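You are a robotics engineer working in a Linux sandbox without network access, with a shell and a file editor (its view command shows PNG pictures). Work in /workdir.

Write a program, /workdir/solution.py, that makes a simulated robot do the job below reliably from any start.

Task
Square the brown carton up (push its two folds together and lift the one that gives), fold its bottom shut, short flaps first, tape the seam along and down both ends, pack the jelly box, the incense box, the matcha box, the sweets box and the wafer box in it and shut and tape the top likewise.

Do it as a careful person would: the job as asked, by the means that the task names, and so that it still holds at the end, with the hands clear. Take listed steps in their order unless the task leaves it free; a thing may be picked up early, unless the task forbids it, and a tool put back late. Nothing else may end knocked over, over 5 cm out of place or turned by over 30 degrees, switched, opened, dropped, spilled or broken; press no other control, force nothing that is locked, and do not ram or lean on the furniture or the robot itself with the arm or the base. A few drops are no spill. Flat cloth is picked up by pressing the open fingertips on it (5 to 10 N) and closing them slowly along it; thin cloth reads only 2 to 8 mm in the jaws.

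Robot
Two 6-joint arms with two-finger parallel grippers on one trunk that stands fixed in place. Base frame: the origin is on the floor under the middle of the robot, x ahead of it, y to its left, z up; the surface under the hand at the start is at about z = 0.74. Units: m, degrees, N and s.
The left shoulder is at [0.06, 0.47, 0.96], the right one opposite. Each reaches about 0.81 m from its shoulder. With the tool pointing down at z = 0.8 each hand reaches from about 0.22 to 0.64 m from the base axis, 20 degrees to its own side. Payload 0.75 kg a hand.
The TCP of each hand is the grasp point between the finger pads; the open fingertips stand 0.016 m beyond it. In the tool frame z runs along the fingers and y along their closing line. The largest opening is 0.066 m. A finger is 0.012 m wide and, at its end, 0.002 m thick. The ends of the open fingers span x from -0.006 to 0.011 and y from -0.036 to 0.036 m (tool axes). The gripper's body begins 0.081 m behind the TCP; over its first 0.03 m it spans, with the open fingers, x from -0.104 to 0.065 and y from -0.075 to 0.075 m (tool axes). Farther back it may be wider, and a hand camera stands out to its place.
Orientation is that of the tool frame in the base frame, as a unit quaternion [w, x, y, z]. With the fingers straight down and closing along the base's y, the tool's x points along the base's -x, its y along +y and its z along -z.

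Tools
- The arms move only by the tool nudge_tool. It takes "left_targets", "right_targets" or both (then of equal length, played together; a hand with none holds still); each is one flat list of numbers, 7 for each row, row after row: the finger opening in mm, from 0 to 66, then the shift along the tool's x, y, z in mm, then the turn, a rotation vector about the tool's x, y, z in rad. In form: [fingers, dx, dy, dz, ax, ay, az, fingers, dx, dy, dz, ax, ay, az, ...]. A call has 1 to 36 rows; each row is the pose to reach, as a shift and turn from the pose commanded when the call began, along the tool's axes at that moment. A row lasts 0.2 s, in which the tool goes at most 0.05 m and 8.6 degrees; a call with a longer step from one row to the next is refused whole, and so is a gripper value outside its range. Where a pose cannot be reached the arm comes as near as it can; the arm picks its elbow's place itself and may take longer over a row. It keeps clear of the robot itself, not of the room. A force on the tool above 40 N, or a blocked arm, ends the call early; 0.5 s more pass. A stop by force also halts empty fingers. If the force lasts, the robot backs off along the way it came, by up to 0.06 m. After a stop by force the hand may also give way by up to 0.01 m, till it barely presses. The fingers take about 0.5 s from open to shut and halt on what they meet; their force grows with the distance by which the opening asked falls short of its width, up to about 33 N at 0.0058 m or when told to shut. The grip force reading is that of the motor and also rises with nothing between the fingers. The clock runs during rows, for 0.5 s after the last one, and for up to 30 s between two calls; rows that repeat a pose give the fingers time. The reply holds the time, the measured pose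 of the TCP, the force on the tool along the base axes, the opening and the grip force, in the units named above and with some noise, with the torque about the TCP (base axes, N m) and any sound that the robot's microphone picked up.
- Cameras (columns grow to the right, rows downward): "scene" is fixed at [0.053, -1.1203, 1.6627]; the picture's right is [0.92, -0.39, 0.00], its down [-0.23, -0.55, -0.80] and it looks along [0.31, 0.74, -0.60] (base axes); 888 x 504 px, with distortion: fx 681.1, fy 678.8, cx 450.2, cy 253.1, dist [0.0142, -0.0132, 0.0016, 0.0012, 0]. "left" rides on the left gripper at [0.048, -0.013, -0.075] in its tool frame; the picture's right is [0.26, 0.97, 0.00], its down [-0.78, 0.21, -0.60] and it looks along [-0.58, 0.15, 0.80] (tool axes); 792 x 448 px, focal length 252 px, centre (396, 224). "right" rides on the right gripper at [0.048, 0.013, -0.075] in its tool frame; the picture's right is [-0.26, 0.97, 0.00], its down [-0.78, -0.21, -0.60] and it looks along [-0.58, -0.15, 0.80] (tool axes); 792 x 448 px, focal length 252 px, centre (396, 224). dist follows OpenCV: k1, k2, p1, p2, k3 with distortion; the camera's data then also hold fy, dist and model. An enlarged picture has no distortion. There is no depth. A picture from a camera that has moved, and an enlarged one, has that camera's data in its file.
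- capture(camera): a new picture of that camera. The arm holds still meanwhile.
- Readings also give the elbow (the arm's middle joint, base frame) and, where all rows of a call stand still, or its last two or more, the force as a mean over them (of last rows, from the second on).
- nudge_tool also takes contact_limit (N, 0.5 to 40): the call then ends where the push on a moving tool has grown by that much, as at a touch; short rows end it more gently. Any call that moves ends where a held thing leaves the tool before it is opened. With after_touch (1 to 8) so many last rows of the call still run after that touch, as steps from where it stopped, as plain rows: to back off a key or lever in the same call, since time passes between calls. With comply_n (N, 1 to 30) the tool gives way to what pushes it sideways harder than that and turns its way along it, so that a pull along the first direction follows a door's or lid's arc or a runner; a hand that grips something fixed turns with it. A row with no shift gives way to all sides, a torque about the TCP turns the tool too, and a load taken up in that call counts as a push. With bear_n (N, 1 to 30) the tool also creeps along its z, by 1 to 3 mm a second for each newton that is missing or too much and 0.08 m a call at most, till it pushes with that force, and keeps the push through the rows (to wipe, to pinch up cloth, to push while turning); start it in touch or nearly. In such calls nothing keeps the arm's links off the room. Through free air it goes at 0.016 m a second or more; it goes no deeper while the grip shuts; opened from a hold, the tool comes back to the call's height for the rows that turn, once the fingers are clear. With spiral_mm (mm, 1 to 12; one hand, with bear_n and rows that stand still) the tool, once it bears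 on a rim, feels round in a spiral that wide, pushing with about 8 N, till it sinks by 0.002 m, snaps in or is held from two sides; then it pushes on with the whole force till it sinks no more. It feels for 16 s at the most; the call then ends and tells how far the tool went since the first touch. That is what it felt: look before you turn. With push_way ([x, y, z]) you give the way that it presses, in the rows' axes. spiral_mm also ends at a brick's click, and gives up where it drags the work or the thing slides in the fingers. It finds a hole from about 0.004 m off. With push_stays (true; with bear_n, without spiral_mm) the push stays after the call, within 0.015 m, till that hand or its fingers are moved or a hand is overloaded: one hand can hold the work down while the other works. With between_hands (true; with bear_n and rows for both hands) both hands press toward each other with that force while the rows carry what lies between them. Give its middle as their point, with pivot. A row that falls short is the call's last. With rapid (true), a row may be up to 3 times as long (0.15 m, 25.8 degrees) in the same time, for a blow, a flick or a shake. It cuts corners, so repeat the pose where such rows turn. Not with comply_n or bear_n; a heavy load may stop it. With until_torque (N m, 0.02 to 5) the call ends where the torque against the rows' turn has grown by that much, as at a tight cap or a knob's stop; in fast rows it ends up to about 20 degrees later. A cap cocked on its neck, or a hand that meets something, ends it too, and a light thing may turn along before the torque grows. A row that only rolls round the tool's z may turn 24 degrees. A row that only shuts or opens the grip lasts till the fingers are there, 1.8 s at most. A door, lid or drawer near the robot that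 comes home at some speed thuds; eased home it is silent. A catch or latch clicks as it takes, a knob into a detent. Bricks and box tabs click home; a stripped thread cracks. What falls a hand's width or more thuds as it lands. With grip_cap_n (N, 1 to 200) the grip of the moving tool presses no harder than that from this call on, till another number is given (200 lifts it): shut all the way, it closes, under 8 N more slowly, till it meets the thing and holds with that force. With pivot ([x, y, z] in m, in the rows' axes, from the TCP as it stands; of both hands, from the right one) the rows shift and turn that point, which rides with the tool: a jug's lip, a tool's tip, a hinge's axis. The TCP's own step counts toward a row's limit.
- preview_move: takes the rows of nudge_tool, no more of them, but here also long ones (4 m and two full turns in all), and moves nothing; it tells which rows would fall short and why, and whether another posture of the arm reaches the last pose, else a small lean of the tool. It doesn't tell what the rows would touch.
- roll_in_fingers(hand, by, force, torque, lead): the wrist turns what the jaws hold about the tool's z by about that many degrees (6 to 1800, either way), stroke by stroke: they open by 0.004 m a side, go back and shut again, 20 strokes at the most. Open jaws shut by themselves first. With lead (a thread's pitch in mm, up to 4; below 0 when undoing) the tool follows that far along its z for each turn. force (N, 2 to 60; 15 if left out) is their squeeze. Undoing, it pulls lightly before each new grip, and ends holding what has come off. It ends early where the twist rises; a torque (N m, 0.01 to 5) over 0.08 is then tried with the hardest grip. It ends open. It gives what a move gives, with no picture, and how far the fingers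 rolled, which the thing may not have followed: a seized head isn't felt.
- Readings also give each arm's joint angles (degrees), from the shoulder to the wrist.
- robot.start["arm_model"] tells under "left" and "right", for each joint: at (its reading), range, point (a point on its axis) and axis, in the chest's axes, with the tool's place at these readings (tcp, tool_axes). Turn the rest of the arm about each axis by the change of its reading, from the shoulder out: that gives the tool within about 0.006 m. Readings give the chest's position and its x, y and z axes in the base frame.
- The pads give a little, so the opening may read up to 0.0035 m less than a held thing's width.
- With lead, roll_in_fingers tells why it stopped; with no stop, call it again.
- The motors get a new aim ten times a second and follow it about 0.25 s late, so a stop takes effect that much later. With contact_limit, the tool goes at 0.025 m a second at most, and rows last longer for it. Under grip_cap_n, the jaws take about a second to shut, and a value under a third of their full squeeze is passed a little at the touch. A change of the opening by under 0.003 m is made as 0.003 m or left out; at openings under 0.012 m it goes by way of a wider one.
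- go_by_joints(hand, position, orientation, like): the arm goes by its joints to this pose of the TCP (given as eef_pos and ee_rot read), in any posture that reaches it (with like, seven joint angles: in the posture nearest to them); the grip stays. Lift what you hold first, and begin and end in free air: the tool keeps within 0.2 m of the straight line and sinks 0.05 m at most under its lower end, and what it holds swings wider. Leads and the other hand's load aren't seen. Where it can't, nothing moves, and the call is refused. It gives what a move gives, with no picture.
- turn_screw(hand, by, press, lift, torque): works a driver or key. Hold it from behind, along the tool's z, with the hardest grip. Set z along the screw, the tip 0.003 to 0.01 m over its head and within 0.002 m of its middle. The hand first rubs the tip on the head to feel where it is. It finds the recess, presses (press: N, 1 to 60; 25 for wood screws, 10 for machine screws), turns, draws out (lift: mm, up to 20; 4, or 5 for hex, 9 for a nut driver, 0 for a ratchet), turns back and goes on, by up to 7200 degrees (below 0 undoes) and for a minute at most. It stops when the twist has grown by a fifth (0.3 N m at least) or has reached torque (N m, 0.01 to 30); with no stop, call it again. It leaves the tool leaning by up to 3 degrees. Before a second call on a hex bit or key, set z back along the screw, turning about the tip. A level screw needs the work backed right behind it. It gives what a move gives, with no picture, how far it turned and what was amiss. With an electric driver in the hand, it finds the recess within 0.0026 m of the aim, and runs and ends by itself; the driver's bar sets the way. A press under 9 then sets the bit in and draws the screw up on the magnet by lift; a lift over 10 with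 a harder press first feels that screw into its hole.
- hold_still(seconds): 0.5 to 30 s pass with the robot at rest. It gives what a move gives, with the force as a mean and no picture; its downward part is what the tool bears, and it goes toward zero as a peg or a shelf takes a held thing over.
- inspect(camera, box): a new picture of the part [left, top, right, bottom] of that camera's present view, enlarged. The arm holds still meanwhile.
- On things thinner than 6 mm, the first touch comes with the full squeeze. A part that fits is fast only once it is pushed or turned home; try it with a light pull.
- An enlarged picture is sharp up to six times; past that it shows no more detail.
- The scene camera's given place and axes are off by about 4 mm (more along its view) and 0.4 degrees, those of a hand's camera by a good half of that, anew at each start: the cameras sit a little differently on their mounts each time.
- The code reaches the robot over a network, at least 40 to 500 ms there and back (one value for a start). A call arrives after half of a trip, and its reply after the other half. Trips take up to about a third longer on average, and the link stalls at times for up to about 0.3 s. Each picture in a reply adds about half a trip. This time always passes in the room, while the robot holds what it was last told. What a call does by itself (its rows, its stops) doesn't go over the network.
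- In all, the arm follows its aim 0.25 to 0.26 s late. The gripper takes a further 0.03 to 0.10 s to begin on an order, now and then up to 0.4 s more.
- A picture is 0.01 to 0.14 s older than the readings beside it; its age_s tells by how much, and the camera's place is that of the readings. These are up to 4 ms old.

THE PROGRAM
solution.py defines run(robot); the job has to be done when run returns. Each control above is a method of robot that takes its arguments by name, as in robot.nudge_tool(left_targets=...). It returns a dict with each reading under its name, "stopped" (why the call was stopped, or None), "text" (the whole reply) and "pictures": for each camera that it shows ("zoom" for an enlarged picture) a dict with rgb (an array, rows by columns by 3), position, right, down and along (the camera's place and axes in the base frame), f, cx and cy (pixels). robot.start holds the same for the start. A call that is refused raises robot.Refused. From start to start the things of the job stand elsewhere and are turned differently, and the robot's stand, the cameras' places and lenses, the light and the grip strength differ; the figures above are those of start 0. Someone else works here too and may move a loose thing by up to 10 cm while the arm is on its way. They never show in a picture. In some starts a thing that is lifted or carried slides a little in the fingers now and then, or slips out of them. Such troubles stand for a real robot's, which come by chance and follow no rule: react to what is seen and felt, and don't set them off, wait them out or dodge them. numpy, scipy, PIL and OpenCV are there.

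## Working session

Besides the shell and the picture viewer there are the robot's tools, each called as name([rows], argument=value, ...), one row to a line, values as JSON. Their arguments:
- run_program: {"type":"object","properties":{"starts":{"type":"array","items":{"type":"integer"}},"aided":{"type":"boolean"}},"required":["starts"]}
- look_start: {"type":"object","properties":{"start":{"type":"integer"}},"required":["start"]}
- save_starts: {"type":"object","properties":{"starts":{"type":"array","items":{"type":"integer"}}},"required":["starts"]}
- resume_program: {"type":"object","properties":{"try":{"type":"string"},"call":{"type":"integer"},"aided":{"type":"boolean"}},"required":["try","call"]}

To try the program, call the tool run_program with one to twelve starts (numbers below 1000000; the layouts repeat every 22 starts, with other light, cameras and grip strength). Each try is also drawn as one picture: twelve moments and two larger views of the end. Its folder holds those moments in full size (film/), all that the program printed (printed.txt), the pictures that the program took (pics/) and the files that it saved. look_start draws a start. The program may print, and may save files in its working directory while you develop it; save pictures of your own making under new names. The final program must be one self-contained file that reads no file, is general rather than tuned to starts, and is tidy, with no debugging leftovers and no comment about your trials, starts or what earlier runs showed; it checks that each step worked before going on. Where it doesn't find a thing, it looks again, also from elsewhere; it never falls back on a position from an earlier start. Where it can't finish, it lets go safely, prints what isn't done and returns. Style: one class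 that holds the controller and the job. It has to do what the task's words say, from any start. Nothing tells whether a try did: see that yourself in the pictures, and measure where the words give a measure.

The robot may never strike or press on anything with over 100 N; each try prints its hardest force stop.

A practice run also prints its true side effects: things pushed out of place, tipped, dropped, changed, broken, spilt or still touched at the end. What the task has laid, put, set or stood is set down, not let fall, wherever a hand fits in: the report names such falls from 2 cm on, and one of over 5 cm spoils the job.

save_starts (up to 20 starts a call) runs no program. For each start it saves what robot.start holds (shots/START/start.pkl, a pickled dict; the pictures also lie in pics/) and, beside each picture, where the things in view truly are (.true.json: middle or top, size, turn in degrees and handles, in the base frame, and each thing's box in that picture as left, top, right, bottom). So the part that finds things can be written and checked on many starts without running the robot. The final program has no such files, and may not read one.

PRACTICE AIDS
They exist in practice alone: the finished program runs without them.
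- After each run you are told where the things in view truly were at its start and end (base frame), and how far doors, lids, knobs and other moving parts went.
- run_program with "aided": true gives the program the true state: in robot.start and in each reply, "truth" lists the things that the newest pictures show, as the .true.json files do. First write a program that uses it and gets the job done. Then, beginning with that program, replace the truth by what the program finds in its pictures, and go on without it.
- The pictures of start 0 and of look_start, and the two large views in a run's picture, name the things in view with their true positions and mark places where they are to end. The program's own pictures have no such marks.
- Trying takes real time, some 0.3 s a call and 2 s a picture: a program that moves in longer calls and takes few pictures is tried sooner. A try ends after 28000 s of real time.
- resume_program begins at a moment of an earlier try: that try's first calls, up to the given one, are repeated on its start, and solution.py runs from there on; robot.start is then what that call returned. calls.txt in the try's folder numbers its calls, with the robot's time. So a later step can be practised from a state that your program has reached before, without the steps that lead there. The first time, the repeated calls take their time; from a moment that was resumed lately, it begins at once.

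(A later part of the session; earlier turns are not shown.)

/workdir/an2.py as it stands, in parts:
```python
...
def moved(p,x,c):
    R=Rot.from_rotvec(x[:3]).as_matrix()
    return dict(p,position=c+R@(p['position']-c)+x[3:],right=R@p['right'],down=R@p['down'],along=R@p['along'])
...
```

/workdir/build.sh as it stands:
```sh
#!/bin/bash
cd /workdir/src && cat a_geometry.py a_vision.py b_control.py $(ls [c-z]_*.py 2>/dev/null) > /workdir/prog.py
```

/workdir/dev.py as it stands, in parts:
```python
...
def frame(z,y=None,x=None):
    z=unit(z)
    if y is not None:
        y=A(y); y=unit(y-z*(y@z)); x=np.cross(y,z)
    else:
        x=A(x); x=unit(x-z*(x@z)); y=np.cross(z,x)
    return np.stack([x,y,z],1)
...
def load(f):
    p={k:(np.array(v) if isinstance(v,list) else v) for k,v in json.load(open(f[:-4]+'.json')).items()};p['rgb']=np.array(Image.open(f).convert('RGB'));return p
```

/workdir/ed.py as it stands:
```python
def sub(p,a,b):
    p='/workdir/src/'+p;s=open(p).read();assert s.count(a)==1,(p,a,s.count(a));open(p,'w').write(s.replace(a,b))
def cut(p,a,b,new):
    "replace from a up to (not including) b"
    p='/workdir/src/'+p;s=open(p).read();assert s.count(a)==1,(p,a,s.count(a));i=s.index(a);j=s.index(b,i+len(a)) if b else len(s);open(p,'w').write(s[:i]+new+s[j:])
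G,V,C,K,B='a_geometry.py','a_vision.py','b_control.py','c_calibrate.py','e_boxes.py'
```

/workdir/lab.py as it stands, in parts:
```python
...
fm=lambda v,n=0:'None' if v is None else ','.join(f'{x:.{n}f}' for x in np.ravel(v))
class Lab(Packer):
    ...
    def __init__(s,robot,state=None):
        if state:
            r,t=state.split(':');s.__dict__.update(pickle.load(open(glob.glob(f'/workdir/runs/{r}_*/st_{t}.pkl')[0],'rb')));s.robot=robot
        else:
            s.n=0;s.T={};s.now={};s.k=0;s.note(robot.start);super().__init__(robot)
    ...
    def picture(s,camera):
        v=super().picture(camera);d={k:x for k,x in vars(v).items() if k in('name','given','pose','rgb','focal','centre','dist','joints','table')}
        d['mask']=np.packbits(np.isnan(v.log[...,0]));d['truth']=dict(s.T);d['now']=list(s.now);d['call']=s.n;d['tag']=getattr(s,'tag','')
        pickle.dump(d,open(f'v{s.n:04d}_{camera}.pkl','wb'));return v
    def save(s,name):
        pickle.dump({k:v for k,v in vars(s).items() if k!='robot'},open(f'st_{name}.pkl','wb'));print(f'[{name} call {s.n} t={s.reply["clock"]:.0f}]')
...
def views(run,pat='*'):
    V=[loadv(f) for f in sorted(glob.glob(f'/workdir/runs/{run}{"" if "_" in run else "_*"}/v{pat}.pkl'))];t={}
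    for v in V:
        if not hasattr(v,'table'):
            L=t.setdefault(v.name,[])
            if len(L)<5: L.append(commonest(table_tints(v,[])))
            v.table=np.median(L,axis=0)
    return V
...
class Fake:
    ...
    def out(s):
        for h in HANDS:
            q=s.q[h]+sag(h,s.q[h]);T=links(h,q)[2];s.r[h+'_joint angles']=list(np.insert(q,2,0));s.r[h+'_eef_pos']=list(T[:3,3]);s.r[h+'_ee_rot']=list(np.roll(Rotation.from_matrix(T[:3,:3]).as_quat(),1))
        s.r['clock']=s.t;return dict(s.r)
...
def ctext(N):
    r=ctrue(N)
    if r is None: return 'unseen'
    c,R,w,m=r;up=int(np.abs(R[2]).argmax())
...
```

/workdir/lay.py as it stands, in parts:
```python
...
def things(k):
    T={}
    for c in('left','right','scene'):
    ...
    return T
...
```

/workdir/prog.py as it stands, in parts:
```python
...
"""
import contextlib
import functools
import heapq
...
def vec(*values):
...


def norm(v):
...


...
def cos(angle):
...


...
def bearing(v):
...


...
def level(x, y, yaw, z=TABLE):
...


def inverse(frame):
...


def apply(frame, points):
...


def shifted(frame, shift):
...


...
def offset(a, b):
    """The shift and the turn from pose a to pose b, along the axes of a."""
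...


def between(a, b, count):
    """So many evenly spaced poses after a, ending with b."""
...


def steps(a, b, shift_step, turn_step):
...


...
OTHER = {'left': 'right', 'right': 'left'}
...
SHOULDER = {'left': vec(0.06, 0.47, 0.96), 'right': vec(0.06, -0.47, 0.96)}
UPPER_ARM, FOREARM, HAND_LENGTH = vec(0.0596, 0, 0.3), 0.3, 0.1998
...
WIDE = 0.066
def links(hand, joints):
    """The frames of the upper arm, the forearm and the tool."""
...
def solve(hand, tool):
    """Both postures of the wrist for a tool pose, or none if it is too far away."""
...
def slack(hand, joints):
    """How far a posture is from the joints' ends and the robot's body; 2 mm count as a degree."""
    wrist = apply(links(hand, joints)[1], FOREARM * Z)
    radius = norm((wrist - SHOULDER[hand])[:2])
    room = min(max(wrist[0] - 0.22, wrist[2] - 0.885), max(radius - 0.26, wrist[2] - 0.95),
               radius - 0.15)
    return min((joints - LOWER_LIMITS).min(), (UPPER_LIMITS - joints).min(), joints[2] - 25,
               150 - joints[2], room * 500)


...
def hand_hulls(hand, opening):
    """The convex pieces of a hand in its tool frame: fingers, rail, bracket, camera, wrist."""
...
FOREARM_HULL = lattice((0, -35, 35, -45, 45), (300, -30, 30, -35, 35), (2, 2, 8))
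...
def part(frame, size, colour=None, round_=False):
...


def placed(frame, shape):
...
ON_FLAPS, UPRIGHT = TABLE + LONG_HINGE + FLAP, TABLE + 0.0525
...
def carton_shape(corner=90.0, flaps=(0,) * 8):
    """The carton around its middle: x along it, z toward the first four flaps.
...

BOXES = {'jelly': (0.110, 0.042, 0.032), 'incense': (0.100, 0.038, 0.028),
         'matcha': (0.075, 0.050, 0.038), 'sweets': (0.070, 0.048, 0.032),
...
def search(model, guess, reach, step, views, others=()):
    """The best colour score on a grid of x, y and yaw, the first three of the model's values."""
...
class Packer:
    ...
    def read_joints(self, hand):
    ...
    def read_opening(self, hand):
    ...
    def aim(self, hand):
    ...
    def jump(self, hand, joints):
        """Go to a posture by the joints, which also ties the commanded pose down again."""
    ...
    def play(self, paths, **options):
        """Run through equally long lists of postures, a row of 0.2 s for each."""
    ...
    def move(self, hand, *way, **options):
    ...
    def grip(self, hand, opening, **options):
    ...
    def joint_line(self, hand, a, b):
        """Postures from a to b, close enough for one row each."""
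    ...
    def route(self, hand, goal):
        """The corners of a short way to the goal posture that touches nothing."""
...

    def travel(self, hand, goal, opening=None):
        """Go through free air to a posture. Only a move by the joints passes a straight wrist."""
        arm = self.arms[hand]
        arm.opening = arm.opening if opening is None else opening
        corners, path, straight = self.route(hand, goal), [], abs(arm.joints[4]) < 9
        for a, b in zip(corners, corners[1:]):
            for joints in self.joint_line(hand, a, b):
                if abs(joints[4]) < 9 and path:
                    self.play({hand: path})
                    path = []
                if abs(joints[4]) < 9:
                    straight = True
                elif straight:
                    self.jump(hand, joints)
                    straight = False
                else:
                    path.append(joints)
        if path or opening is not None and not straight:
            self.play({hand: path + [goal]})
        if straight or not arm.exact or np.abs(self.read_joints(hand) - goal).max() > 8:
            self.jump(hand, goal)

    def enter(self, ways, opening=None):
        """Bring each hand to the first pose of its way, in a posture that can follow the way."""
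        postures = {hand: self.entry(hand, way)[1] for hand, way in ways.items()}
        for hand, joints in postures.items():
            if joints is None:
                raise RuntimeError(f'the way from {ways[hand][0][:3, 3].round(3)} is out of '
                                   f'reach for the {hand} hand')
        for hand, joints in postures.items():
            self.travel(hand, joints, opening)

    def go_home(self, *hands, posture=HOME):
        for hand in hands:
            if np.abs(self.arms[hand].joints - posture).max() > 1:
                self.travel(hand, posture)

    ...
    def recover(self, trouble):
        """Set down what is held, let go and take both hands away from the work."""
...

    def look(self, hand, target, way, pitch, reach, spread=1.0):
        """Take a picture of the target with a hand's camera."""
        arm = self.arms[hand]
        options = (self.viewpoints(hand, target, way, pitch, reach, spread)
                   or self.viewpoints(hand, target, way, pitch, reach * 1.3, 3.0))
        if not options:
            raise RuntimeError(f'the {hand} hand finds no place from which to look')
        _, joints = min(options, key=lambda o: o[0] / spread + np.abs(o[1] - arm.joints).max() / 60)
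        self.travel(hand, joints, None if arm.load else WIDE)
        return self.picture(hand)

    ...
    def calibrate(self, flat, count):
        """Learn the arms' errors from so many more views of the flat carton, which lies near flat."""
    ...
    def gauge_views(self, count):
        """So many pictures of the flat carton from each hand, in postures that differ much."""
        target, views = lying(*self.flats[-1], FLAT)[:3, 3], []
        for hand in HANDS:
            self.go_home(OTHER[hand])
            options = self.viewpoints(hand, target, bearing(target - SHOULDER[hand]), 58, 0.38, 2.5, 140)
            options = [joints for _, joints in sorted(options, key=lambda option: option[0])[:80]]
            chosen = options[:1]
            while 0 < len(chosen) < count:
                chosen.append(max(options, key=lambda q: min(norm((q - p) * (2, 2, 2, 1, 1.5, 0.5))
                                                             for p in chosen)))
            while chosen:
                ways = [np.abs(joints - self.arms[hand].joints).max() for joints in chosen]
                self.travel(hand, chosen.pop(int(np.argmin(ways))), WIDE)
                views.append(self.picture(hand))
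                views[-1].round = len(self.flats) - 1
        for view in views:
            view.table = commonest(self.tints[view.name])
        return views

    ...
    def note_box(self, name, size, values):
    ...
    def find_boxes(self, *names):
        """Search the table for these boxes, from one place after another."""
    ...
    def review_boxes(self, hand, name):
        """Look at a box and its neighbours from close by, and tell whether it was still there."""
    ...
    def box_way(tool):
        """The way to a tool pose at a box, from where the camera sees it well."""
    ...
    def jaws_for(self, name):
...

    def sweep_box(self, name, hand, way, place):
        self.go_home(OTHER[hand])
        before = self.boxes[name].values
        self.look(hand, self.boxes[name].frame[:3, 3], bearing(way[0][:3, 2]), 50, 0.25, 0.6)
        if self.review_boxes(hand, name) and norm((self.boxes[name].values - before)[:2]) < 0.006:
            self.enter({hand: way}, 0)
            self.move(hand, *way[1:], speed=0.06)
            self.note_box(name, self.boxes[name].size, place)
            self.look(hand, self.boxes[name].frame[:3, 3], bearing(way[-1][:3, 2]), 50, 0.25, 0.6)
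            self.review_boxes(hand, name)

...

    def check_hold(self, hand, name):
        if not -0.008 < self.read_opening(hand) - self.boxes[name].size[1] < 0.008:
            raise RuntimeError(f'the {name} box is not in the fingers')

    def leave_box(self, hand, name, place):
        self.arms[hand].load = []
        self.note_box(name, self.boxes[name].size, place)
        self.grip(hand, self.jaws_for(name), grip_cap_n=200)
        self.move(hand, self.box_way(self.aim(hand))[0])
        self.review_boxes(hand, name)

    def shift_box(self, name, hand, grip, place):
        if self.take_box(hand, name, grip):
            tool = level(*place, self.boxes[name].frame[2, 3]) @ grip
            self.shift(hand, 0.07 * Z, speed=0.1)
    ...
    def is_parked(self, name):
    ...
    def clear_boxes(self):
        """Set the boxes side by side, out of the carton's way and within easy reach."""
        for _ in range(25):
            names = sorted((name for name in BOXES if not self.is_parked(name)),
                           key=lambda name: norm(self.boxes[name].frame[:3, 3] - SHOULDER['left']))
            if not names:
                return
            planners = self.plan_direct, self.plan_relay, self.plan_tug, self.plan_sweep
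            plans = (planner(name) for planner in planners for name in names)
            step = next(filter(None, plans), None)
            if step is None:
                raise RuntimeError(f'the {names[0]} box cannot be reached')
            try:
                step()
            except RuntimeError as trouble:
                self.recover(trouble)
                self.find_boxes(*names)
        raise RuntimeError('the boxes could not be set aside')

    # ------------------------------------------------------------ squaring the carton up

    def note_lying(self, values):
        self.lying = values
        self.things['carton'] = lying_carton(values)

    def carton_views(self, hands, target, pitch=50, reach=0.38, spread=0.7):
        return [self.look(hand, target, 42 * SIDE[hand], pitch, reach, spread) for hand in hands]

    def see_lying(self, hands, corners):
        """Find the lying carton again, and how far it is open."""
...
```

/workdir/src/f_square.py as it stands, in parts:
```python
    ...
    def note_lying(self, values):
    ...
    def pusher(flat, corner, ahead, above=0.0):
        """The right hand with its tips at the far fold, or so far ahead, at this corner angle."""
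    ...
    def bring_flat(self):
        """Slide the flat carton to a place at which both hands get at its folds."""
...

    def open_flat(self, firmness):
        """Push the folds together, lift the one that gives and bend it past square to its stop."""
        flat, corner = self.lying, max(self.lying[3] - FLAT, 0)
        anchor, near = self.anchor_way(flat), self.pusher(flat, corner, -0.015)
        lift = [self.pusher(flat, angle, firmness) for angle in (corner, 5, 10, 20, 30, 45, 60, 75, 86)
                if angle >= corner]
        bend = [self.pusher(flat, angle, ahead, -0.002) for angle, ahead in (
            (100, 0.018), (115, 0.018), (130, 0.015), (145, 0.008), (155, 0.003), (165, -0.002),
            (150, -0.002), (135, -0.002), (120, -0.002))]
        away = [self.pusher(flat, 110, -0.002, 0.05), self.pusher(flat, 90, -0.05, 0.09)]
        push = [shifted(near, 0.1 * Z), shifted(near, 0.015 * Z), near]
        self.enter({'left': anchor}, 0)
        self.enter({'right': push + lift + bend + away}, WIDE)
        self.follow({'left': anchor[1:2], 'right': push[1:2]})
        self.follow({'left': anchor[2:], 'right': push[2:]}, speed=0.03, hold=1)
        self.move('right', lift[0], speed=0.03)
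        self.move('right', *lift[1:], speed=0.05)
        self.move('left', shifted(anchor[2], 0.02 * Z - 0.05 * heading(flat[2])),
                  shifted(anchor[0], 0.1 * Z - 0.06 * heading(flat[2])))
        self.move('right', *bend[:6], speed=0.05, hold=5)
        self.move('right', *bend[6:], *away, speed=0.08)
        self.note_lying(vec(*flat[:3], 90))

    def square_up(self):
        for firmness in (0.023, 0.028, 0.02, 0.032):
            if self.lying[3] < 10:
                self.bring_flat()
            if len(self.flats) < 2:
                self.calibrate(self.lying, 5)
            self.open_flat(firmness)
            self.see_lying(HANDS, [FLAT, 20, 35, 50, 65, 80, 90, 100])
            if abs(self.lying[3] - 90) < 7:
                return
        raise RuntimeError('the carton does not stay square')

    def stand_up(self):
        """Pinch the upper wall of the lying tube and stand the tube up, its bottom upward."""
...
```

```bash
cd /workdir
python - <<'E'
from ed import *
sub(G,"""               radius - 0.15)""","""               radius - 0.15, max(wrist[0] - 0.17, wrist[2] - 1.12))""")
sub(G,"""BOXES = {""",'''def standing_carton(height, values):
    """The standing carton for x, y, yaw, its corner angle and the angles of its upper flaps."""
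    lower = (0 if height == ON_FLAPS else 90,) * 4
    return placed(level(*values[:3], height), carton_shape(values[3], (*values[4:], *lower)))


BOXES = {''')
cut(C,"    def travel(self, hand, goal, opening=None):","    def enter(self",'''    def travel(self, hand, goal, opening=None):
        """Go through free air to a posture, by another way if the robot balks at the first."""
        arm = self.arms[hand]
        arm.opening = arm.opening if opening is None else opening
        for last in (False, False, True):
            try:
                return self.run_route(hand, self.route(hand, goal))
            except RuntimeError:
                if last or self.reply['stopped']:
                    raise
        return None

    def run_route(self, hand, corners):
        """Follow the corners by rows, but by the joints where the wrist is straight."""
        arm, path = self.arms[hand], []
        straight = abs(arm.joints[4]) < 9
        for a, b in zip(corners, corners[1:]):
            for joints in self.joint_line(hand, a, b):
                if abs(joints[4]) < 9 and path:
                    self.play({hand: path})
                    path = []
                if abs(joints[4]) < 9:
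                    straight = True
                elif straight:
                    self.jump(hand, joints)
                    straight = False
                else:
                    path.append(joints)
        if path:
            self.play({hand: path + corners[-1:]})
        if straight or not arm.exact or np.abs(self.read_joints(hand) - corners[-1]).max() > 8:
            self.jump(hand, corners[-1])
        if not arm.load and abs(self.read_opening(hand) - arm.opening) > 0.004:
            self.grip(hand, arm.opening)

''')
cut(K,"                self.travel(hand, chosen.pop(int(np.argmin(ways))), WIDE)","        for view in views:",'''                self.travel(hand, chosen.pop(int(np.argmin(ways))), WIDE)
                views.append(self.picture(hand))
                views[-1].round = len(self.flats) - 1
''')
cut(B,"    def sweep_box(self","    def check_hold",'''    def is_unmoved(self, hand, name):
        """Look at a box, and tell whether it lies where it was thought to."""
        before = self.boxes[name].frame
        self.look(hand, before[:3, 3], bearing(before[:3, 3] - SHOULDER[hand]), 50, 0.25, 0.6)
        return self.review_boxes(hand, name) and steps(before, self.boxes[name].frame, 0.007, 6) == 1

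    def sweep_box(self, name, hand, way, place):
        self.go_home(OTHER[hand])
        if self.is_unmoved(hand, name):
            self.enter({hand: way}, 0)
            self.move(hand, *way[1:], speed=0.06)
            self.note_box(name, self.boxes[name].size, place)
            self.is_unmoved(hand, name)

    def take_box(self, hand, name, grip):
        """Grip a box unless it has moved. A steep hand looks at it on the way down."""
        self.go_home(OTHER[hand])
        steep, planned = grip[2, 2] < -cos(30), self.boxes[name].frame
        if not steep and not self.is_unmoved(hand, name):
            return False
        way = self.box_way(self.boxes[name].frame @ grip)
        self.enter({hand: way + [shifted(way[-1], 0.07 * Z)]}, self.jaws_for(name))
        for station in (1, 3):
            if steep and not (self.review_boxes(hand, name)
                              and steps(planned, self.boxes[name].frame, 0.012, 9) == 1):
                return False
            self.move(hand, between(*self.box_way(self.boxes[name].frame @ grip), 4)[station],
                      speed=0.08, hold=1)
        self.grip(hand, 0, grip_cap_n=8)
        self.check_hold(hand, name)
        del self.things[name]
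        self.arms[hand].load = [part(inverse(grip), self.boxes[name].size)]
        return True

''')
sub(B,"""        self.move(hand, self.box_way(self.aim(hand))[0])
        self.review_boxes(hand, name)
""","""        self.move(hand, self.box_way(self.aim(hand))[0])
        if self.aim(hand)[2, 2] < -cos(30):
            self.review_boxes(hand, name)
        else:
            self.is_unmoved(hand, name)
""")
cut(B,"        for _ in range(25):\n            names = sorted","",'''        planners = self.plan_direct, self.plan_relay, self.plan_tug, self.plan_sweep
        failures = collections.Counter()
        for _ in range(30):
            names = sorted((name for name in BOXES if not self.is_parked(name)),
                           key=lambda name: norm(self.boxes[name].frame[:3, 3] - SHOULDER['left']))
            if not names:
                return
            for choice in sorted(itertools.product(planners, names), key=lambda c: failures[c] // 2):
                step = choice[0](choice[1])
                if step:
                    break
            else:
                raise RuntimeError(f'the {names[0]} box cannot be reached')
            before = self.boxes[choice[1]].frame
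            try:
                step()
            except RuntimeError as trouble:
                self.recover(trouble)
                self.find_boxes(*names)
            failures[choice] += steps(before, self.boxes[choice[1]].frame, 0.012, 9) == 1
        raise RuntimeError('the boxes could not be set aside')
''')
sub(G,"import contextlib\n","import collections\nimport contextlib\n")
sub(C,"""    def look(self, hand, target, way, pitch, reach, spread=1.0):
        \"\"\"Take a picture of the target with a hand's camera.\"\"\"""","""    def look(self, hand, target, way, pitch, reach, spread=1.0):
        \"\"\"Take a picture of the target with a hand's camera.\"\"\"""")
F='f_square.py'
sub(F,"def open_flat(self, firmness):","def open_flat(self, firmness, farthest):")
cut(F,"        bend = [self.pusher(flat, angle, ahead, -0.002)","        away =",'''        bend = [self.pusher(flat, angle, np.interp(angle, (115, 130, 165), (0.018, 0.015, -0.002)), -0.002)
                for angle in (100, 115, 130, farthest)]
        bend += [self.pusher(flat, angle, -0.002, -0.002) for angle in (135, 120)]
''')
sub(F,"""        self.move('right', *bend[:6], speed=0.05, hold=5)
        self.move('right', *bend[6:], *away, speed=0.08)
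        self.note_lying(vec(*flat[:3], 90))
""","""        self.note_lying(vec(*flat[:3], 90))
        with contextlib.suppress(RuntimeError):
            self.move('right', *bend[:4], speed=0.05, hold=20)
        self.move('right', *bend[4:], *away, speed=0.08)
""")
sub(F,"for firmness in (0.023, 0.028, 0.02, 0.032):","for firmness, farthest in ((0.023, 145), (0.028, 152), (0.02, 158), (0.032, 165)):")
sub(F,"self.open_flat(firmness)","self.open_flat(firmness, farthest)")
s=open('lab.py').read()
s=s.replace("glob.glob(f'/workdir/runs/{r}_*/st_{t}.pkl')[0]","glob.glob(f'/workdir/runs/{r}{\"\" if \"_\" in r else \"_*\"}/st_{t}.pkl')[0]")
open('lab.py','w').write(s)
E
./build.sh; cat > solution.py <<'E'
import sys;sys.path.insert(0,'/workdir')
from lab import *
def run(robot):
    s=Lab(robot,'067_start0:clear')
    try:
        s.bring_flat();s.calibrate(s.lying,5);s.save('flat');s.square_up();s.save('square');s.stand_up();s.save('stand');s.picture('scene');print(ctext(s.now))
    except RuntimeError as e: print('FAILED',e)
E
```

```text
(no output)
```

resume_program(try="067_start0", call=128, aided=true)

```text
start 0: the program ran to its end; ended at 562 s after 76 calls; force stops 0; side effects: none; picture: runs/068_start0/film.png
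truly, at the start (base frame, m): brown carton middle [0.373, -0.259, 0.742], turned -17.0 degrees; jelly box middle [0.39, 0.201, 0.756], turned -97.0 degrees; brown carton inside top [0.36, -0.301, 0.818], turned -17.0 degrees; incense box middle [0.49, 0.07, 0.754], turned -10.0 degrees; matcha box middle [0.4, -0.028, 0.759], turned 94.0 degrees; sweets box middle [0.314, 0.076, 0.756], turned -152.0 degrees; wafer box middle [0.543, 0.2, 0.758], turned -148.0 degrees; brown carton front bottom flap middle [0.347, -0.344, 0.742], turned to 0.0 degrees (shut 90.0, open 0.0); brown carton left bottom flap middle [0.315, -0.33, 0.748], turned to 0.0 degrees (shut 90.0, open 0.0); brown carton back bottom flap middle [0.491, -0.386, 0.751], turned to 0.0 degrees (shut 90.0, open 0.0); brown carton left wall middle [0.339, -0.249, 0.748], turned to 2.0 degrees (shut 90.0, open 0.0); brown carton back wall middle [0.516, -0.301, 0.751], turned to 178.0 degrees (shut 90.0, open 0.0); brown carton right bottom flap middle [0.526, -0.393, 0.744], turned to -0.0 degrees (shut 90.0, open 0.0); red tape gun middle [0.445, -0.561, 0.769], turned 0.0 degrees; brown carton left top flap middle [0.363, -0.167, 0.748], turned to 0.0 degrees (shut 90.0, open 0.0); brown carton front top flap middle [0.398, -0.173, 0.742], turned to 0.0 degrees (shut 90.0, open 0.0)
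truly, at the end (base frame, m): brown carton middle [0.392, -0.104, 0.742], turned -91.0 degrees; jelly box middle [0.367, 0.215, 0.756], turned -89.0 degrees; incense box middle [0.505, 0.208, 0.754], turned 90.0 degrees; matcha box middle [0.437, 0.204, 0.759], turned -90.0 degrees; sweets box middle [0.301, 0.208, 0.756], turned -90.0 degrees; wafer box middle [0.573, 0.207, 0.758], turned -90.0 degrees; brown carton back bottom flap middle [0.303, -0.106, 0.895], turned to 0.0 degrees (shut 90.0, open 0.0); brown carton right bottom flap middle [0.305, -0.217, 0.818], turned to 0.0 degrees (shut 90.0, open 0.0); brown carton back wall middle [0.392, -0.107, 0.895], turned to 91.1 degrees (shut 90.0, open 0.0); brown carton right wall middle [0.39, -0.218, 0.819], turned to 88.9 degrees (shut 90.0, open 0.0); brown carton back top flap middle [0.48, -0.108, 0.895], turned to 0.0 degrees (shut 90.0, open 0.0); brown carton right top flap middle [0.475, -0.218, 0.818], turned to 0.0 degrees (shut 90.0, open 0.0); brown carton left bottom flap middle [0.308, 0.007, 0.819], turned to 0.0 degrees (shut 90.0, open 0.0); brown carton front bottom flap middle [0.303, -0.103, 0.742], turned to 0.4 degrees (shut 90.0, open 0.0); brown carton left wall middle [0.393, 0.006, 0.819], turned to 88.9 degrees (shut 90.0, open 0.0); brown carton left top flap middle [0.478, 0.005, 0.819], turned to 0.0 degrees (shut 90.0, open 0.0)
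truly, parts that move: brown carton front bottom flap turns from 90 (shut) to 0 (open) degrees: 0 at the start, 0 to 0.4 on the way, 0.4 at the end; brown carton left bottom flap turns from 90 (shut) to 0 (open) degrees: 0 at the start, 0 to 0 on the way, 0 at the end; brown carton back bottom flap turns from 90 (shut) to 0 (open) degrees: 0 at the start, 0 to 0 on the way, 0 at the end; brown carton left wall turns from 90 (shut) to 0 (open) degrees: 2 at the start, 2 to 135 on the way, 88.9 at the end; brown carton back wall turns from 90 (shut) to 0 (open) degrees: 178 at the start, 45 to 178 on the way, 91.1 at the end; brown carton right bottom flap turns from 90 (shut) to 0 (open) degrees: -0 at the start, -0 to -0 on the way, 0 at the end; brown carton left top flap turns from 90 (shut) to 0 (open) degrees: 0 at the start, 0 to 0 on the way, 0 at the end; brown carton front top flap turns from 90 (shut) to 0 (open) degrees: 0 at the start, 0 to 0 on the way, 0 at the end
#137 see_lying 303,-149,-50,2 | root 304,-150 yaw -50.1 +n tilt 0 w 2 
#143 see_lying 369,-136,-92,2 | root 371,-138 yaw -92.5 +n tilt 0 w 2 
#148 see_lying 383,-132,-90,2 | root 385,-133 yaw -90.0 +n tilt 0 w 2 
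#188 calibrate 383.7,-131.4,-89.6,2.0 | root 385,-133 yaw -90.0 +n tilt 0 w 2 
[flat call 188 t=491]
#203 see_lying 390,-103,-90,89 | root 392,-104 yaw -90.7 +n tilt 0 w 89 
[square call 203 t=552]
FAILED the way from [ 0.239 -0.104  0.892] is out of reach for the right hand
```

```bash
cd /workdir && cat runs/029_*/solution.py; cat runs/029_*/printed.txt | head -20; ls runs/068_start0/film | head -20
```

```text
import sys;sys.path.insert(0,'/workdir')
from dev2 import *
def run(robot):
    d=D2(robot,state='025:free');d.wait()
    c,R,w,m=cshow(d);u,v,n=R.T
    d.jump('left',A(0.35,0.35,1.0),DOWN)
    g=m+n*0.0768-v*0.0505
    G=frame(v-0.05*n,y=-n)
    d.op['right']=40
    d.jmove('right',g-0.1*v+0.1*Z,G,near=A(83,47,90,-86,90,46));d.sync('right',d.qd['right']);d.show('pre',q=True)
    d.move(right=[(g-0.1*v,G),(g,G)],v=0.08);d.show('in',['right']);d.pic('in','right')
    d.grip('right',0);d.show('grip',['right']);cshow(d);d.zoom('grip',m,0.25);d.save('grip')
    Gc=R.T@G;gc=R.T@(g-m)
    H=lambda m,R:(m+R@gc,R@Gc)
    R1=Rz(-90);m1=A(0.42,-0.12,0.905)
    d.move(right=[H(m+0.03*Z,R)],v=0.08);d.show('up',['right']);cshow(d)
    d.move(right=[H(m1,R1)]+[H(m1,Ry(k)@R1) for k in(15,30,45,60,75,90)],v=0.1,w=30);d.show('rolled',['right'],q=True);cshow(d);d.zoom('rolled',m,0.25)
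    R2=Ry(90)@R1;m2=A(0.40,-0.12,0.8665)
    d.move(right=[H(m2,R2)],v=0.05);d.show('down',['right']);cshow(d);d.save('down')
    d.grip('right',30);d.rel('right',0.11*Z);cshow(d);d.zoom('stand',m2,0.25);d.save('stand')
 mid 454,-67,819 u -0.18,-0.98,-0.00 v 0.98,-0.18,-0.00 w=90  
pre l p=350,351,1000 e=-0,1,-0 r=-0,0,0 F=7,-2,-1 o=0 q=22,-6,109,-0,79,22
pre r p=305,-41,997 e=-0,-0,2 r=0,-0,0 F=-2,-14,2 o=40 q=83,33,91,-82,92,36
in r p=403,-58,897 e=-1,1,2 r=0,0,-0 F=-6,-12,6 o=40
grip r p=405,-57,897 e=1,2,2 r=0,-0,0 F=-4,-8,5 o=3
 mid 456,-67,819 u -0.18,-0.98,-0.00 v 0.98,-0.18,-0.01 w=90  
saved grip call 41
up r p=404,-58,920 e=0,0,-6 r=-1,0,-0 F=3,14,-8 o=2
 mid 453,-69,840 u -0.18,-0.98,0.02 v 0.98,-0.18,-0.05 w=88  
rolled r p=497,-120,957 e=-0,-0,2 r=-0,-0,-0 F=-21,-16,-6 o=2 q=37,49,32,5,100,-51
 mid 418,-121,906 u 0.00,-1.00,0.00 v -0.04,-0.00,-1.00 w=88  
down r p=479,-122,920 e=3,-2,3 r=0,-0,-0 F=20,13,7 o=2
 mid 400,-122,869 u 0.00,-1.00,-0.00 v -0.03,0.00,-1.00 w=88  
saved down call 45
Traceback (most recent call last):
  File "solution.py", line 20, in run
00_0s.png
01_28s.png
02_55s.png
03_78s.png
04_109s.png
05_146s.png
06_196s.png
07_246s.png
08_309s.png
09_367s.png
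10_463s.png
11_562s.png
```

View /workdir/runs/068_start0/film.png

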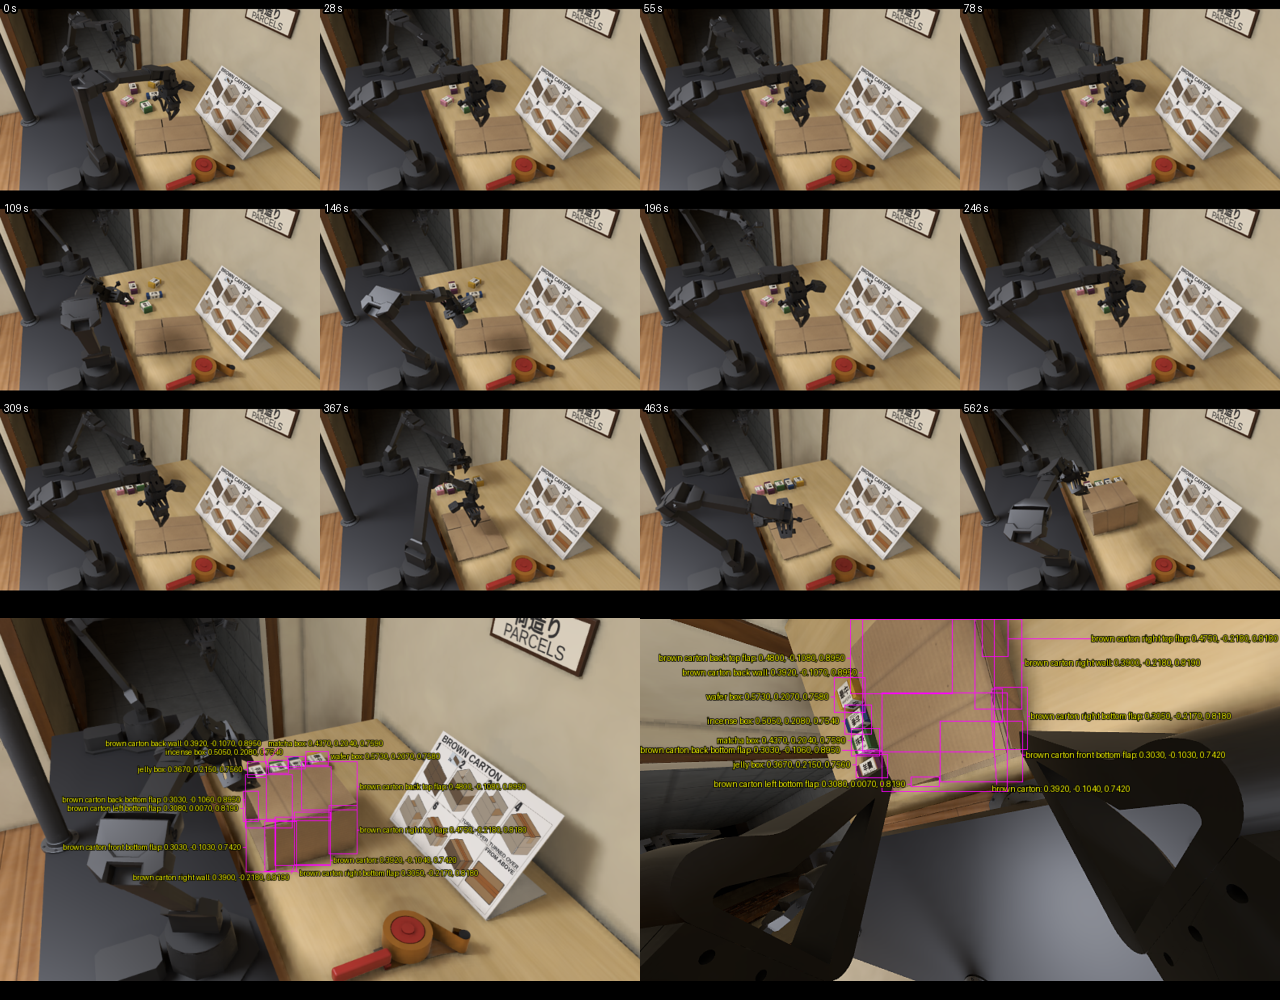

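```bash
cd /workdir && cat > solution.py <<'E'
import sys;sys.path.insert(0,'/workdir')
from lab import *
def run(robot):
    s=Lab(robot);R=np.random.default_rng(1);out=[]
    s.jump('left',vec(-40,-25,115,0,85,0))
    for q0 in (vec(60,0,110,-70,70,0),vec(60,0,110,0,60,0),vec(60,0,110,70,70,0),vec(20,0,110,0,60,0)):
        s.jump('right',q0);T0=s.arms['right'].command;qc=min(solve('right',T0),key=lambda q:np.abs(q-q0).max())
        for k in range(60):
            q1=vec(R.uniform(q0[0]-30,105),R.uniform(-20,65),R.uniform(80,160),q0[3]+R.uniform(-50,50),R.uniform(20,115),R.uniform(-120,120))
            Q=np.linspace(qc,q1,25)[1:];rows=[]
            for q in Q: sh,tu=offset(T0,links('right',q)[2]);rows+=[66.,*map(float,sh*1000),*map(float,np.radians(tu))]
            try: t=robot.preview_move(right_targets=rows)['text']
            except robot.Refused as e: t='REF '+str(e)
            out.append((Q,t))
    pickle.dump(out,open('probe.pkl','wb'))
    for Q,t in out[:3]: print(t[:400])
E
```

```text
(no output)
```

run_program(starts=[0])

```text
start 0: the program ran to its end; ended at 74 s after 245 calls; force stops 0; side effects: none; picture: runs/069_start0/film.png
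truly, at the start (base frame, m): brown carton middle [0.373, -0.259, 0.742], turned -17.0 degrees; jelly box middle [0.39, 0.201, 0.756], turned -97.0 degrees; brown carton inside top [0.36, -0.301, 0.818], turned -17.0 degrees; incense box middle [0.49, 0.07, 0.754], turned -10.0 degrees; matcha box middle [0.4, -0.028, 0.759], turned 94.0 degrees; sweets box middle [0.314, 0.076, 0.756], turned -152.0 degrees; wafer box middle [0.543, 0.2, 0.758], turned -148.0 degrees; brown carton front bottom flap middle [0.347, -0.344, 0.742], turned to 0.0 degrees (shut 90.0, open 0.0); brown carton left bottom flap middle [0.315, -0.33, 0.748], turned to 0.0 degrees (shut 90.0, open 0.0); brown carton back bottom flap middle [0.491, -0.386, 0.751], turned to 0.0 degrees (shut 90.0, open 0.0); brown carton left wall middle [0.339, -0.249, 0.748], turned to 2.0 degrees (shut 90.0, open 0.0); brown carton back wall middle [0.516, -0.301, 0.751], turned to 178.0 degrees (shut 90.0, open 0.0); brown carton right bottom flap middle [0.526, -0.393, 0.744], turned to -0.0 degrees (shut 90.0, open 0.0); red tape gun middle [0.445, -0.561, 0.769], turned 0.0 degrees; brown carton left top flap middle [0.363, -0.167, 0.748], turned to 0.0 degrees (shut 90.0, open 0.0); brown carton front top flap middle [0.398, -0.173, 0.742], turned to 0.0 degrees (shut 90.0, open 0.0)
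truly, at the end (base frame, m): brown carton middle [0.373, -0.259, 0.742], turned -17.0 degrees; jelly box middle [0.39, 0.201, 0.756], turned -97.0 degrees; brown carton inside top [0.36, -0.301, 0.818], turned -17.0 degrees; incense box middle [0.49, 0.07, 0.754], turned -10.0 degrees; matcha box middle [0.4, -0.028, 0.759], turned 94.0 degrees; sweets box middle [0.314, 0.076, 0.756], turned -152.0 degrees; wafer box middle [0.543, 0.2, 0.758], turned -148.0 degrees; brown carton back bottom flap middle [0.491, -0.386, 0.751], turned to 0.0 degrees (shut 90.0, open 0.0); brown carton front bottom flap middle [0.347, -0.344, 0.742], turned to 0.0 degrees (shut 90.0, open 0.0); brown carton left bottom flap middle [0.315, -0.33, 0.748], turned to 0.0 degrees (shut 90.0, open 0.0); brown carton back wall middle [0.516, -0.301, 0.751], turned to 178.0 degrees (shut 90.0, open 0.0); brown carton left wall middle [0.339, -0.249, 0.748], turned to 2.0 degrees (shut 90.0, open 0.0); brown carton right bottom flap middle [0.526, -0.393, 0.744], turned to -0.0 degrees (shut 90.0, open 0.0); brown carton back top flap middle [0.542, -0.216, 0.751], turned to 0.0 degrees (shut 90.0, open 0.0); brown carton front top flap middle [0.398, -0.173, 0.742], turned to 0.0 degrees (shut 90.0, open 0.0); brown carton left top flap middle [0.363, -0.167, 0.748], turned to 0.0 degrees (shut 90.0, open 0.0)
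truly, parts that move: brown carton front bottom flap turns from 90 (shut) to 0 (open) degrees: 0 at the start, 0 to 0 on the way, 0 at the end; brown carton left bottom flap turns from 90 (shut) to 0 (open) degrees: 0 at the start, 0 to 0 on the way, 0 at the end; brown carton back bottom flap turns from 90 (shut) to 0 (open) degrees: 0 at the start, 0 to 0 on the way, 0 at the end; brown carton left wall turns from 90 (shut) to 0 (open) degrees: 2 at the start, 2 to 2 on the way, 2 at the end; brown carton back wall turns from 90 (shut) to 0 (open) degrees: 178 at the start, 178 to 178 on the way, 178 at the end; brown carton right bottom flap turns from 90 (shut) to 0 (open) degrees: -0 at the start, -0 to -0 on the way, -0 at the end; brown carton left top flap turns from 90 (shut) to 0 (open) degrees: 0 at the start, 0 to 0 on the way, 0 at the end; brown carton front top flap turns from 90 (shut) to 0 (open) degrees: 0 at the start, 0 to 0 on the way, 0 at the end
right hand would fall short: row 24 (row 24: the arm would meet the robot's body; short by 0.023 m and 2.0 degrees; another posture of the arm reaches the last pose)
every row is in reach
every row is in reach
```

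```bash
cd /workdir && cat > t.py <<'E'
from lab import *
import re
out=pickle.load(open('runs/069_start0/probe.pkl','rb'));ok=[];bad=[]
import collections
print(collections.Counter(re.sub(r'[\d.]+','#',t)[:0]+(re.search(r': ([a-z][^;:]*);',t).group(1) if ';' in t else t[:30]) for Q,t in out))
for Q,t in out:
    m=re.search(r'rows? (\d+)',t)
    k=int(m.group(1))-1 if m else len(Q)
    ok+=list(Q[:k])
    if m and "body" in t: bad.append(Q[k])
def f(q):
    u,fo,T=links('right',q);w=apply(fo,FOREARM*Z);P=np.concatenate([apply(T,h) for h in hand_hulls('right',WIDE)])
    return np.r_[w*1000,norm((w-SHOULDER['right'])[:2])*1000,T[:3,3]*1000,norm((T[:3,3]-SHOULDER['right'])[:2])*1000,P[:,2].min()*1000,P[:,0].min()*1000,q[2],q[4]]
B=np.array([f(q) for q in bad]);B=B[np.argsort(B[:,8])]
print(len(ok),len(bad))
for b in B[::2]: print(fm(b))
pickle.dump((ok,bad),open('v/probe.pkl','wb'))
E
python t.py
```

```text
Counter({'every row is in reach': 147, "the arm would meet the robot's body": 93})
4767 93
218,-70,789,430,256,-151,610,374,592,159,92,50
221,-14,872,484,280,-156,744,384,723,173,83,86
241,-257,920,279,262,-354,746,233,725,174,136,43
254,-287,949,267,242,-311,751,242,732,169,139,30
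240,-236,925,295,181,-352,774,169,741,137,133,62
270,-292,922,276,198,-415,783,149,753,159,137,63
146,-138,894,343,320,-146,795,415,758,104,121,59
314,-180,966,385,210,-206,797,304,765,173,112,68
301,-271,952,312,190,-352,807,175,777,173,129,72
290,-184,970,367,195,-245,805,263,782,168,117,71
248,-186,999,341,182,-177,811,317,788,140,122,51
125,-142,909,335,318,-186,881,383,788,93,123,83
257,-119,1000,402,183,-200,832,297,800,138,108,79
83,-111,960,360,235,-55,843,450,805,42,118,48
245,-96,935,418,55,-122,879,348,806,37,104,97
248,-127,995,392,190,-232,836,271,811,139,110,82
263,-254,1025,296,193,-255,838,253,813,148,131,57
108,-150,955,324,258,-233,853,309,814,60,127,73
233,-124,1027,387,151,-105,846,377,816,110,110,59
227,-154,1011,358,171,-243,842,253,817,120,118,76
185,-253,996,250,187,-391,851,150,818,84,142,72
286,-230,1020,329,204,-260,840,254,820,169,124,67
238,-175,1038,345,206,-172,841,332,821,150,120,52
231,-166,1033,349,180,-188,840,306,821,132,119,60
150,-129,1008,352,29,-71,859,400,823,-9,119,51
296,-64,960,470,124,-31,864,444,824,92,90,85
111,-167,963,307,294,-195,889,361,825,76,130,71
249,-218,976,315,186,-77,849,412,825,139,129,43
36,-213,957,258,190,-111,882,382,826,-9,141,59
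193,-151,1042,346,171,-189,848,302,827,105,119,61
195,-154,1040,344,191,-217,850,285,828,117,120,66
207,-163,1034,340,198,-244,851,265,828,125,121,69
280,-132,1020,403,205,-197,847,309,828,168,107,79
264,-124,968,401,115,-37,866,436,829,90,108,68
110,-127,949,347,304,-166,922,390,830,79,121,85
100,-80,908,392,-100,-78,904,423,830,-117,110,92
212,-399,1039,168,148,-351,856,148,831,100,156,56
136,-211,1003,270,3,-239,857,238,831,-21,138,65
204,-195,967,311,23,-158,891,314,831,-2,129,79
100,-165,1044,307,153,-198,854,288,832,49,128,55
182,-134,1040,358,147,-186,850,297,833,83,117,67
220,-73,1038,428,148,-64,852,415,833,116,100,63
91,-181,988,290,-52,-104,872,383,834,-83,134,49
232,-119,1028,391,165,-20,868,462,834,124,109,42
139,-290,1052,197,124,-264,855,215,835,55,149,40
205,-241,1003,271,178,-398,883,138,855,110,137,86
230,-302,1027,239,89,-368,902,106,864,55,143,88
```

```bash
cd /workdir && cat > t.py <<'E'
from lab import *
ok,bad=pickle.load(open('v/probe.pkl','rb'))
def pts(q):
    u,fo,T=links('right',q);return np.concatenate([apply(T,h) for h in hand_hulls('right',WIDE)]+[apply(fo,FOREARM_HULL)])
PO=[pts(q) for q in ok];PB=[pts(q) for q in bad]
def room(P,x0,z0,r0,z1):
    r=np.linalg.norm((P-SHOULDER['right'])[:,:2],axis=1)
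    return min(np.maximum(P[:,0]-x0,P[:,2]-z0).min(),np.maximum(r-r0,P[:,2]-z1).min())
res=[]
for x0,z0,r0,z1 in itertools.product((.18,.19,.2,.21),(.825,.835,.845),(.1,.12,.14,.16),(.93,.97,1.02)):
    b=np.array([room(P,x0,z0,r0,z1) for P in PB]);o=np.array([room(P,x0,z0,r0,z1) for P in PO[::5]])
    res.append(((b>0).sum(),(o<0).sum(),x0,z0,r0,z1,b.max()))
for r in sorted(res,key=lambda r:r[0]*8+r[1])[:6]: print(r)
a=(.2,.84,.14,.97)
for q,P in zip(bad,PB):
    if room(P,*a)>0: print(fm(q),fm(links('right',q)[2][:3,3]*1000),room(P,*a))
# cheap rule on spheres
def sph(q):
    T=links('right',q)[2];return apply(T,np.array([(0,0,0.0),(-.075,0,-.11),(.04,0,-.09),(0,.05,-.09),(0,-.05,-.09),(0,0,-.2)]))
PO=[sph(q) for q in ok];PB=[sph(q) for q in bad];res=[]
for x0,z0,r0,z1 in itertools.product((.2,.21,.22,.23),(.85,.86,.87,.88),(.12,.14,.16,.18),(.95,1.0,1.05)):
    b=np.array([room(P,x0,z0,r0,z1) for P in PB]);o=np.array([room(P,x0,z0,r0,z1) for P in PO[::5]])
    res.append(((b>0).sum(),(o<0).sum(),x0,z0,r0,z1,b.max()))
for r in sorted(res,key=lambda r:r[0]*8+r[1])[:6]: print(r)
E
python t.py
```

```text
(np.int64(0), np.int64(27), 0.18, 0.845, 0.12, 0.93, np.float64(-0.004315909422651754))
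(np.int64(0), np.int64(29), 0.18, 0.845, 0.12, 0.97, np.float64(-0.004315909422651754))
(np.int64(0), np.int64(30), 0.18, 0.845, 0.12, 1.02, np.float64(-0.004315909422651754))
(np.int64(0), np.int64(31), 0.18, 0.845, 0.14, 0.93, np.float64(-0.004315909422651754))
(np.int64(0), np.int64(33), 0.21, 0.835, 0.14, 0.93, np.float64(-0.0009282078556109852))
(np.int64(0), np.int64(34), 0.19, 0.845, 0.12, 0.93, np.float64(-0.004771840819503326))
(np.int64(1), np.int64(37), 0.23, 0.87, 0.16, 0.95, np.float64(0.001903788120147465))
(np.int64(1), np.int64(42), 0.23, 0.87, 0.16, 1.0, np.float64(0.001903788120147465))
(np.int64(1), np.int64(42), 0.23, 0.87, 0.18, 0.95, np.float64(0.001903788120147465))
(np.int64(1), np.int64(43), 0.23, 0.87, 0.16, 1.05, np.float64(0.001903788120147465))
(np.int64(2), np.int64(36), 0.23, 0.87, 0.14, 0.95, np.float64(0.0030085851636997285))
(np.int64(0), np.int64(53), 0.23, 0.88, 0.16, 0.95, np.float64(-0.0074320477682448816))
```

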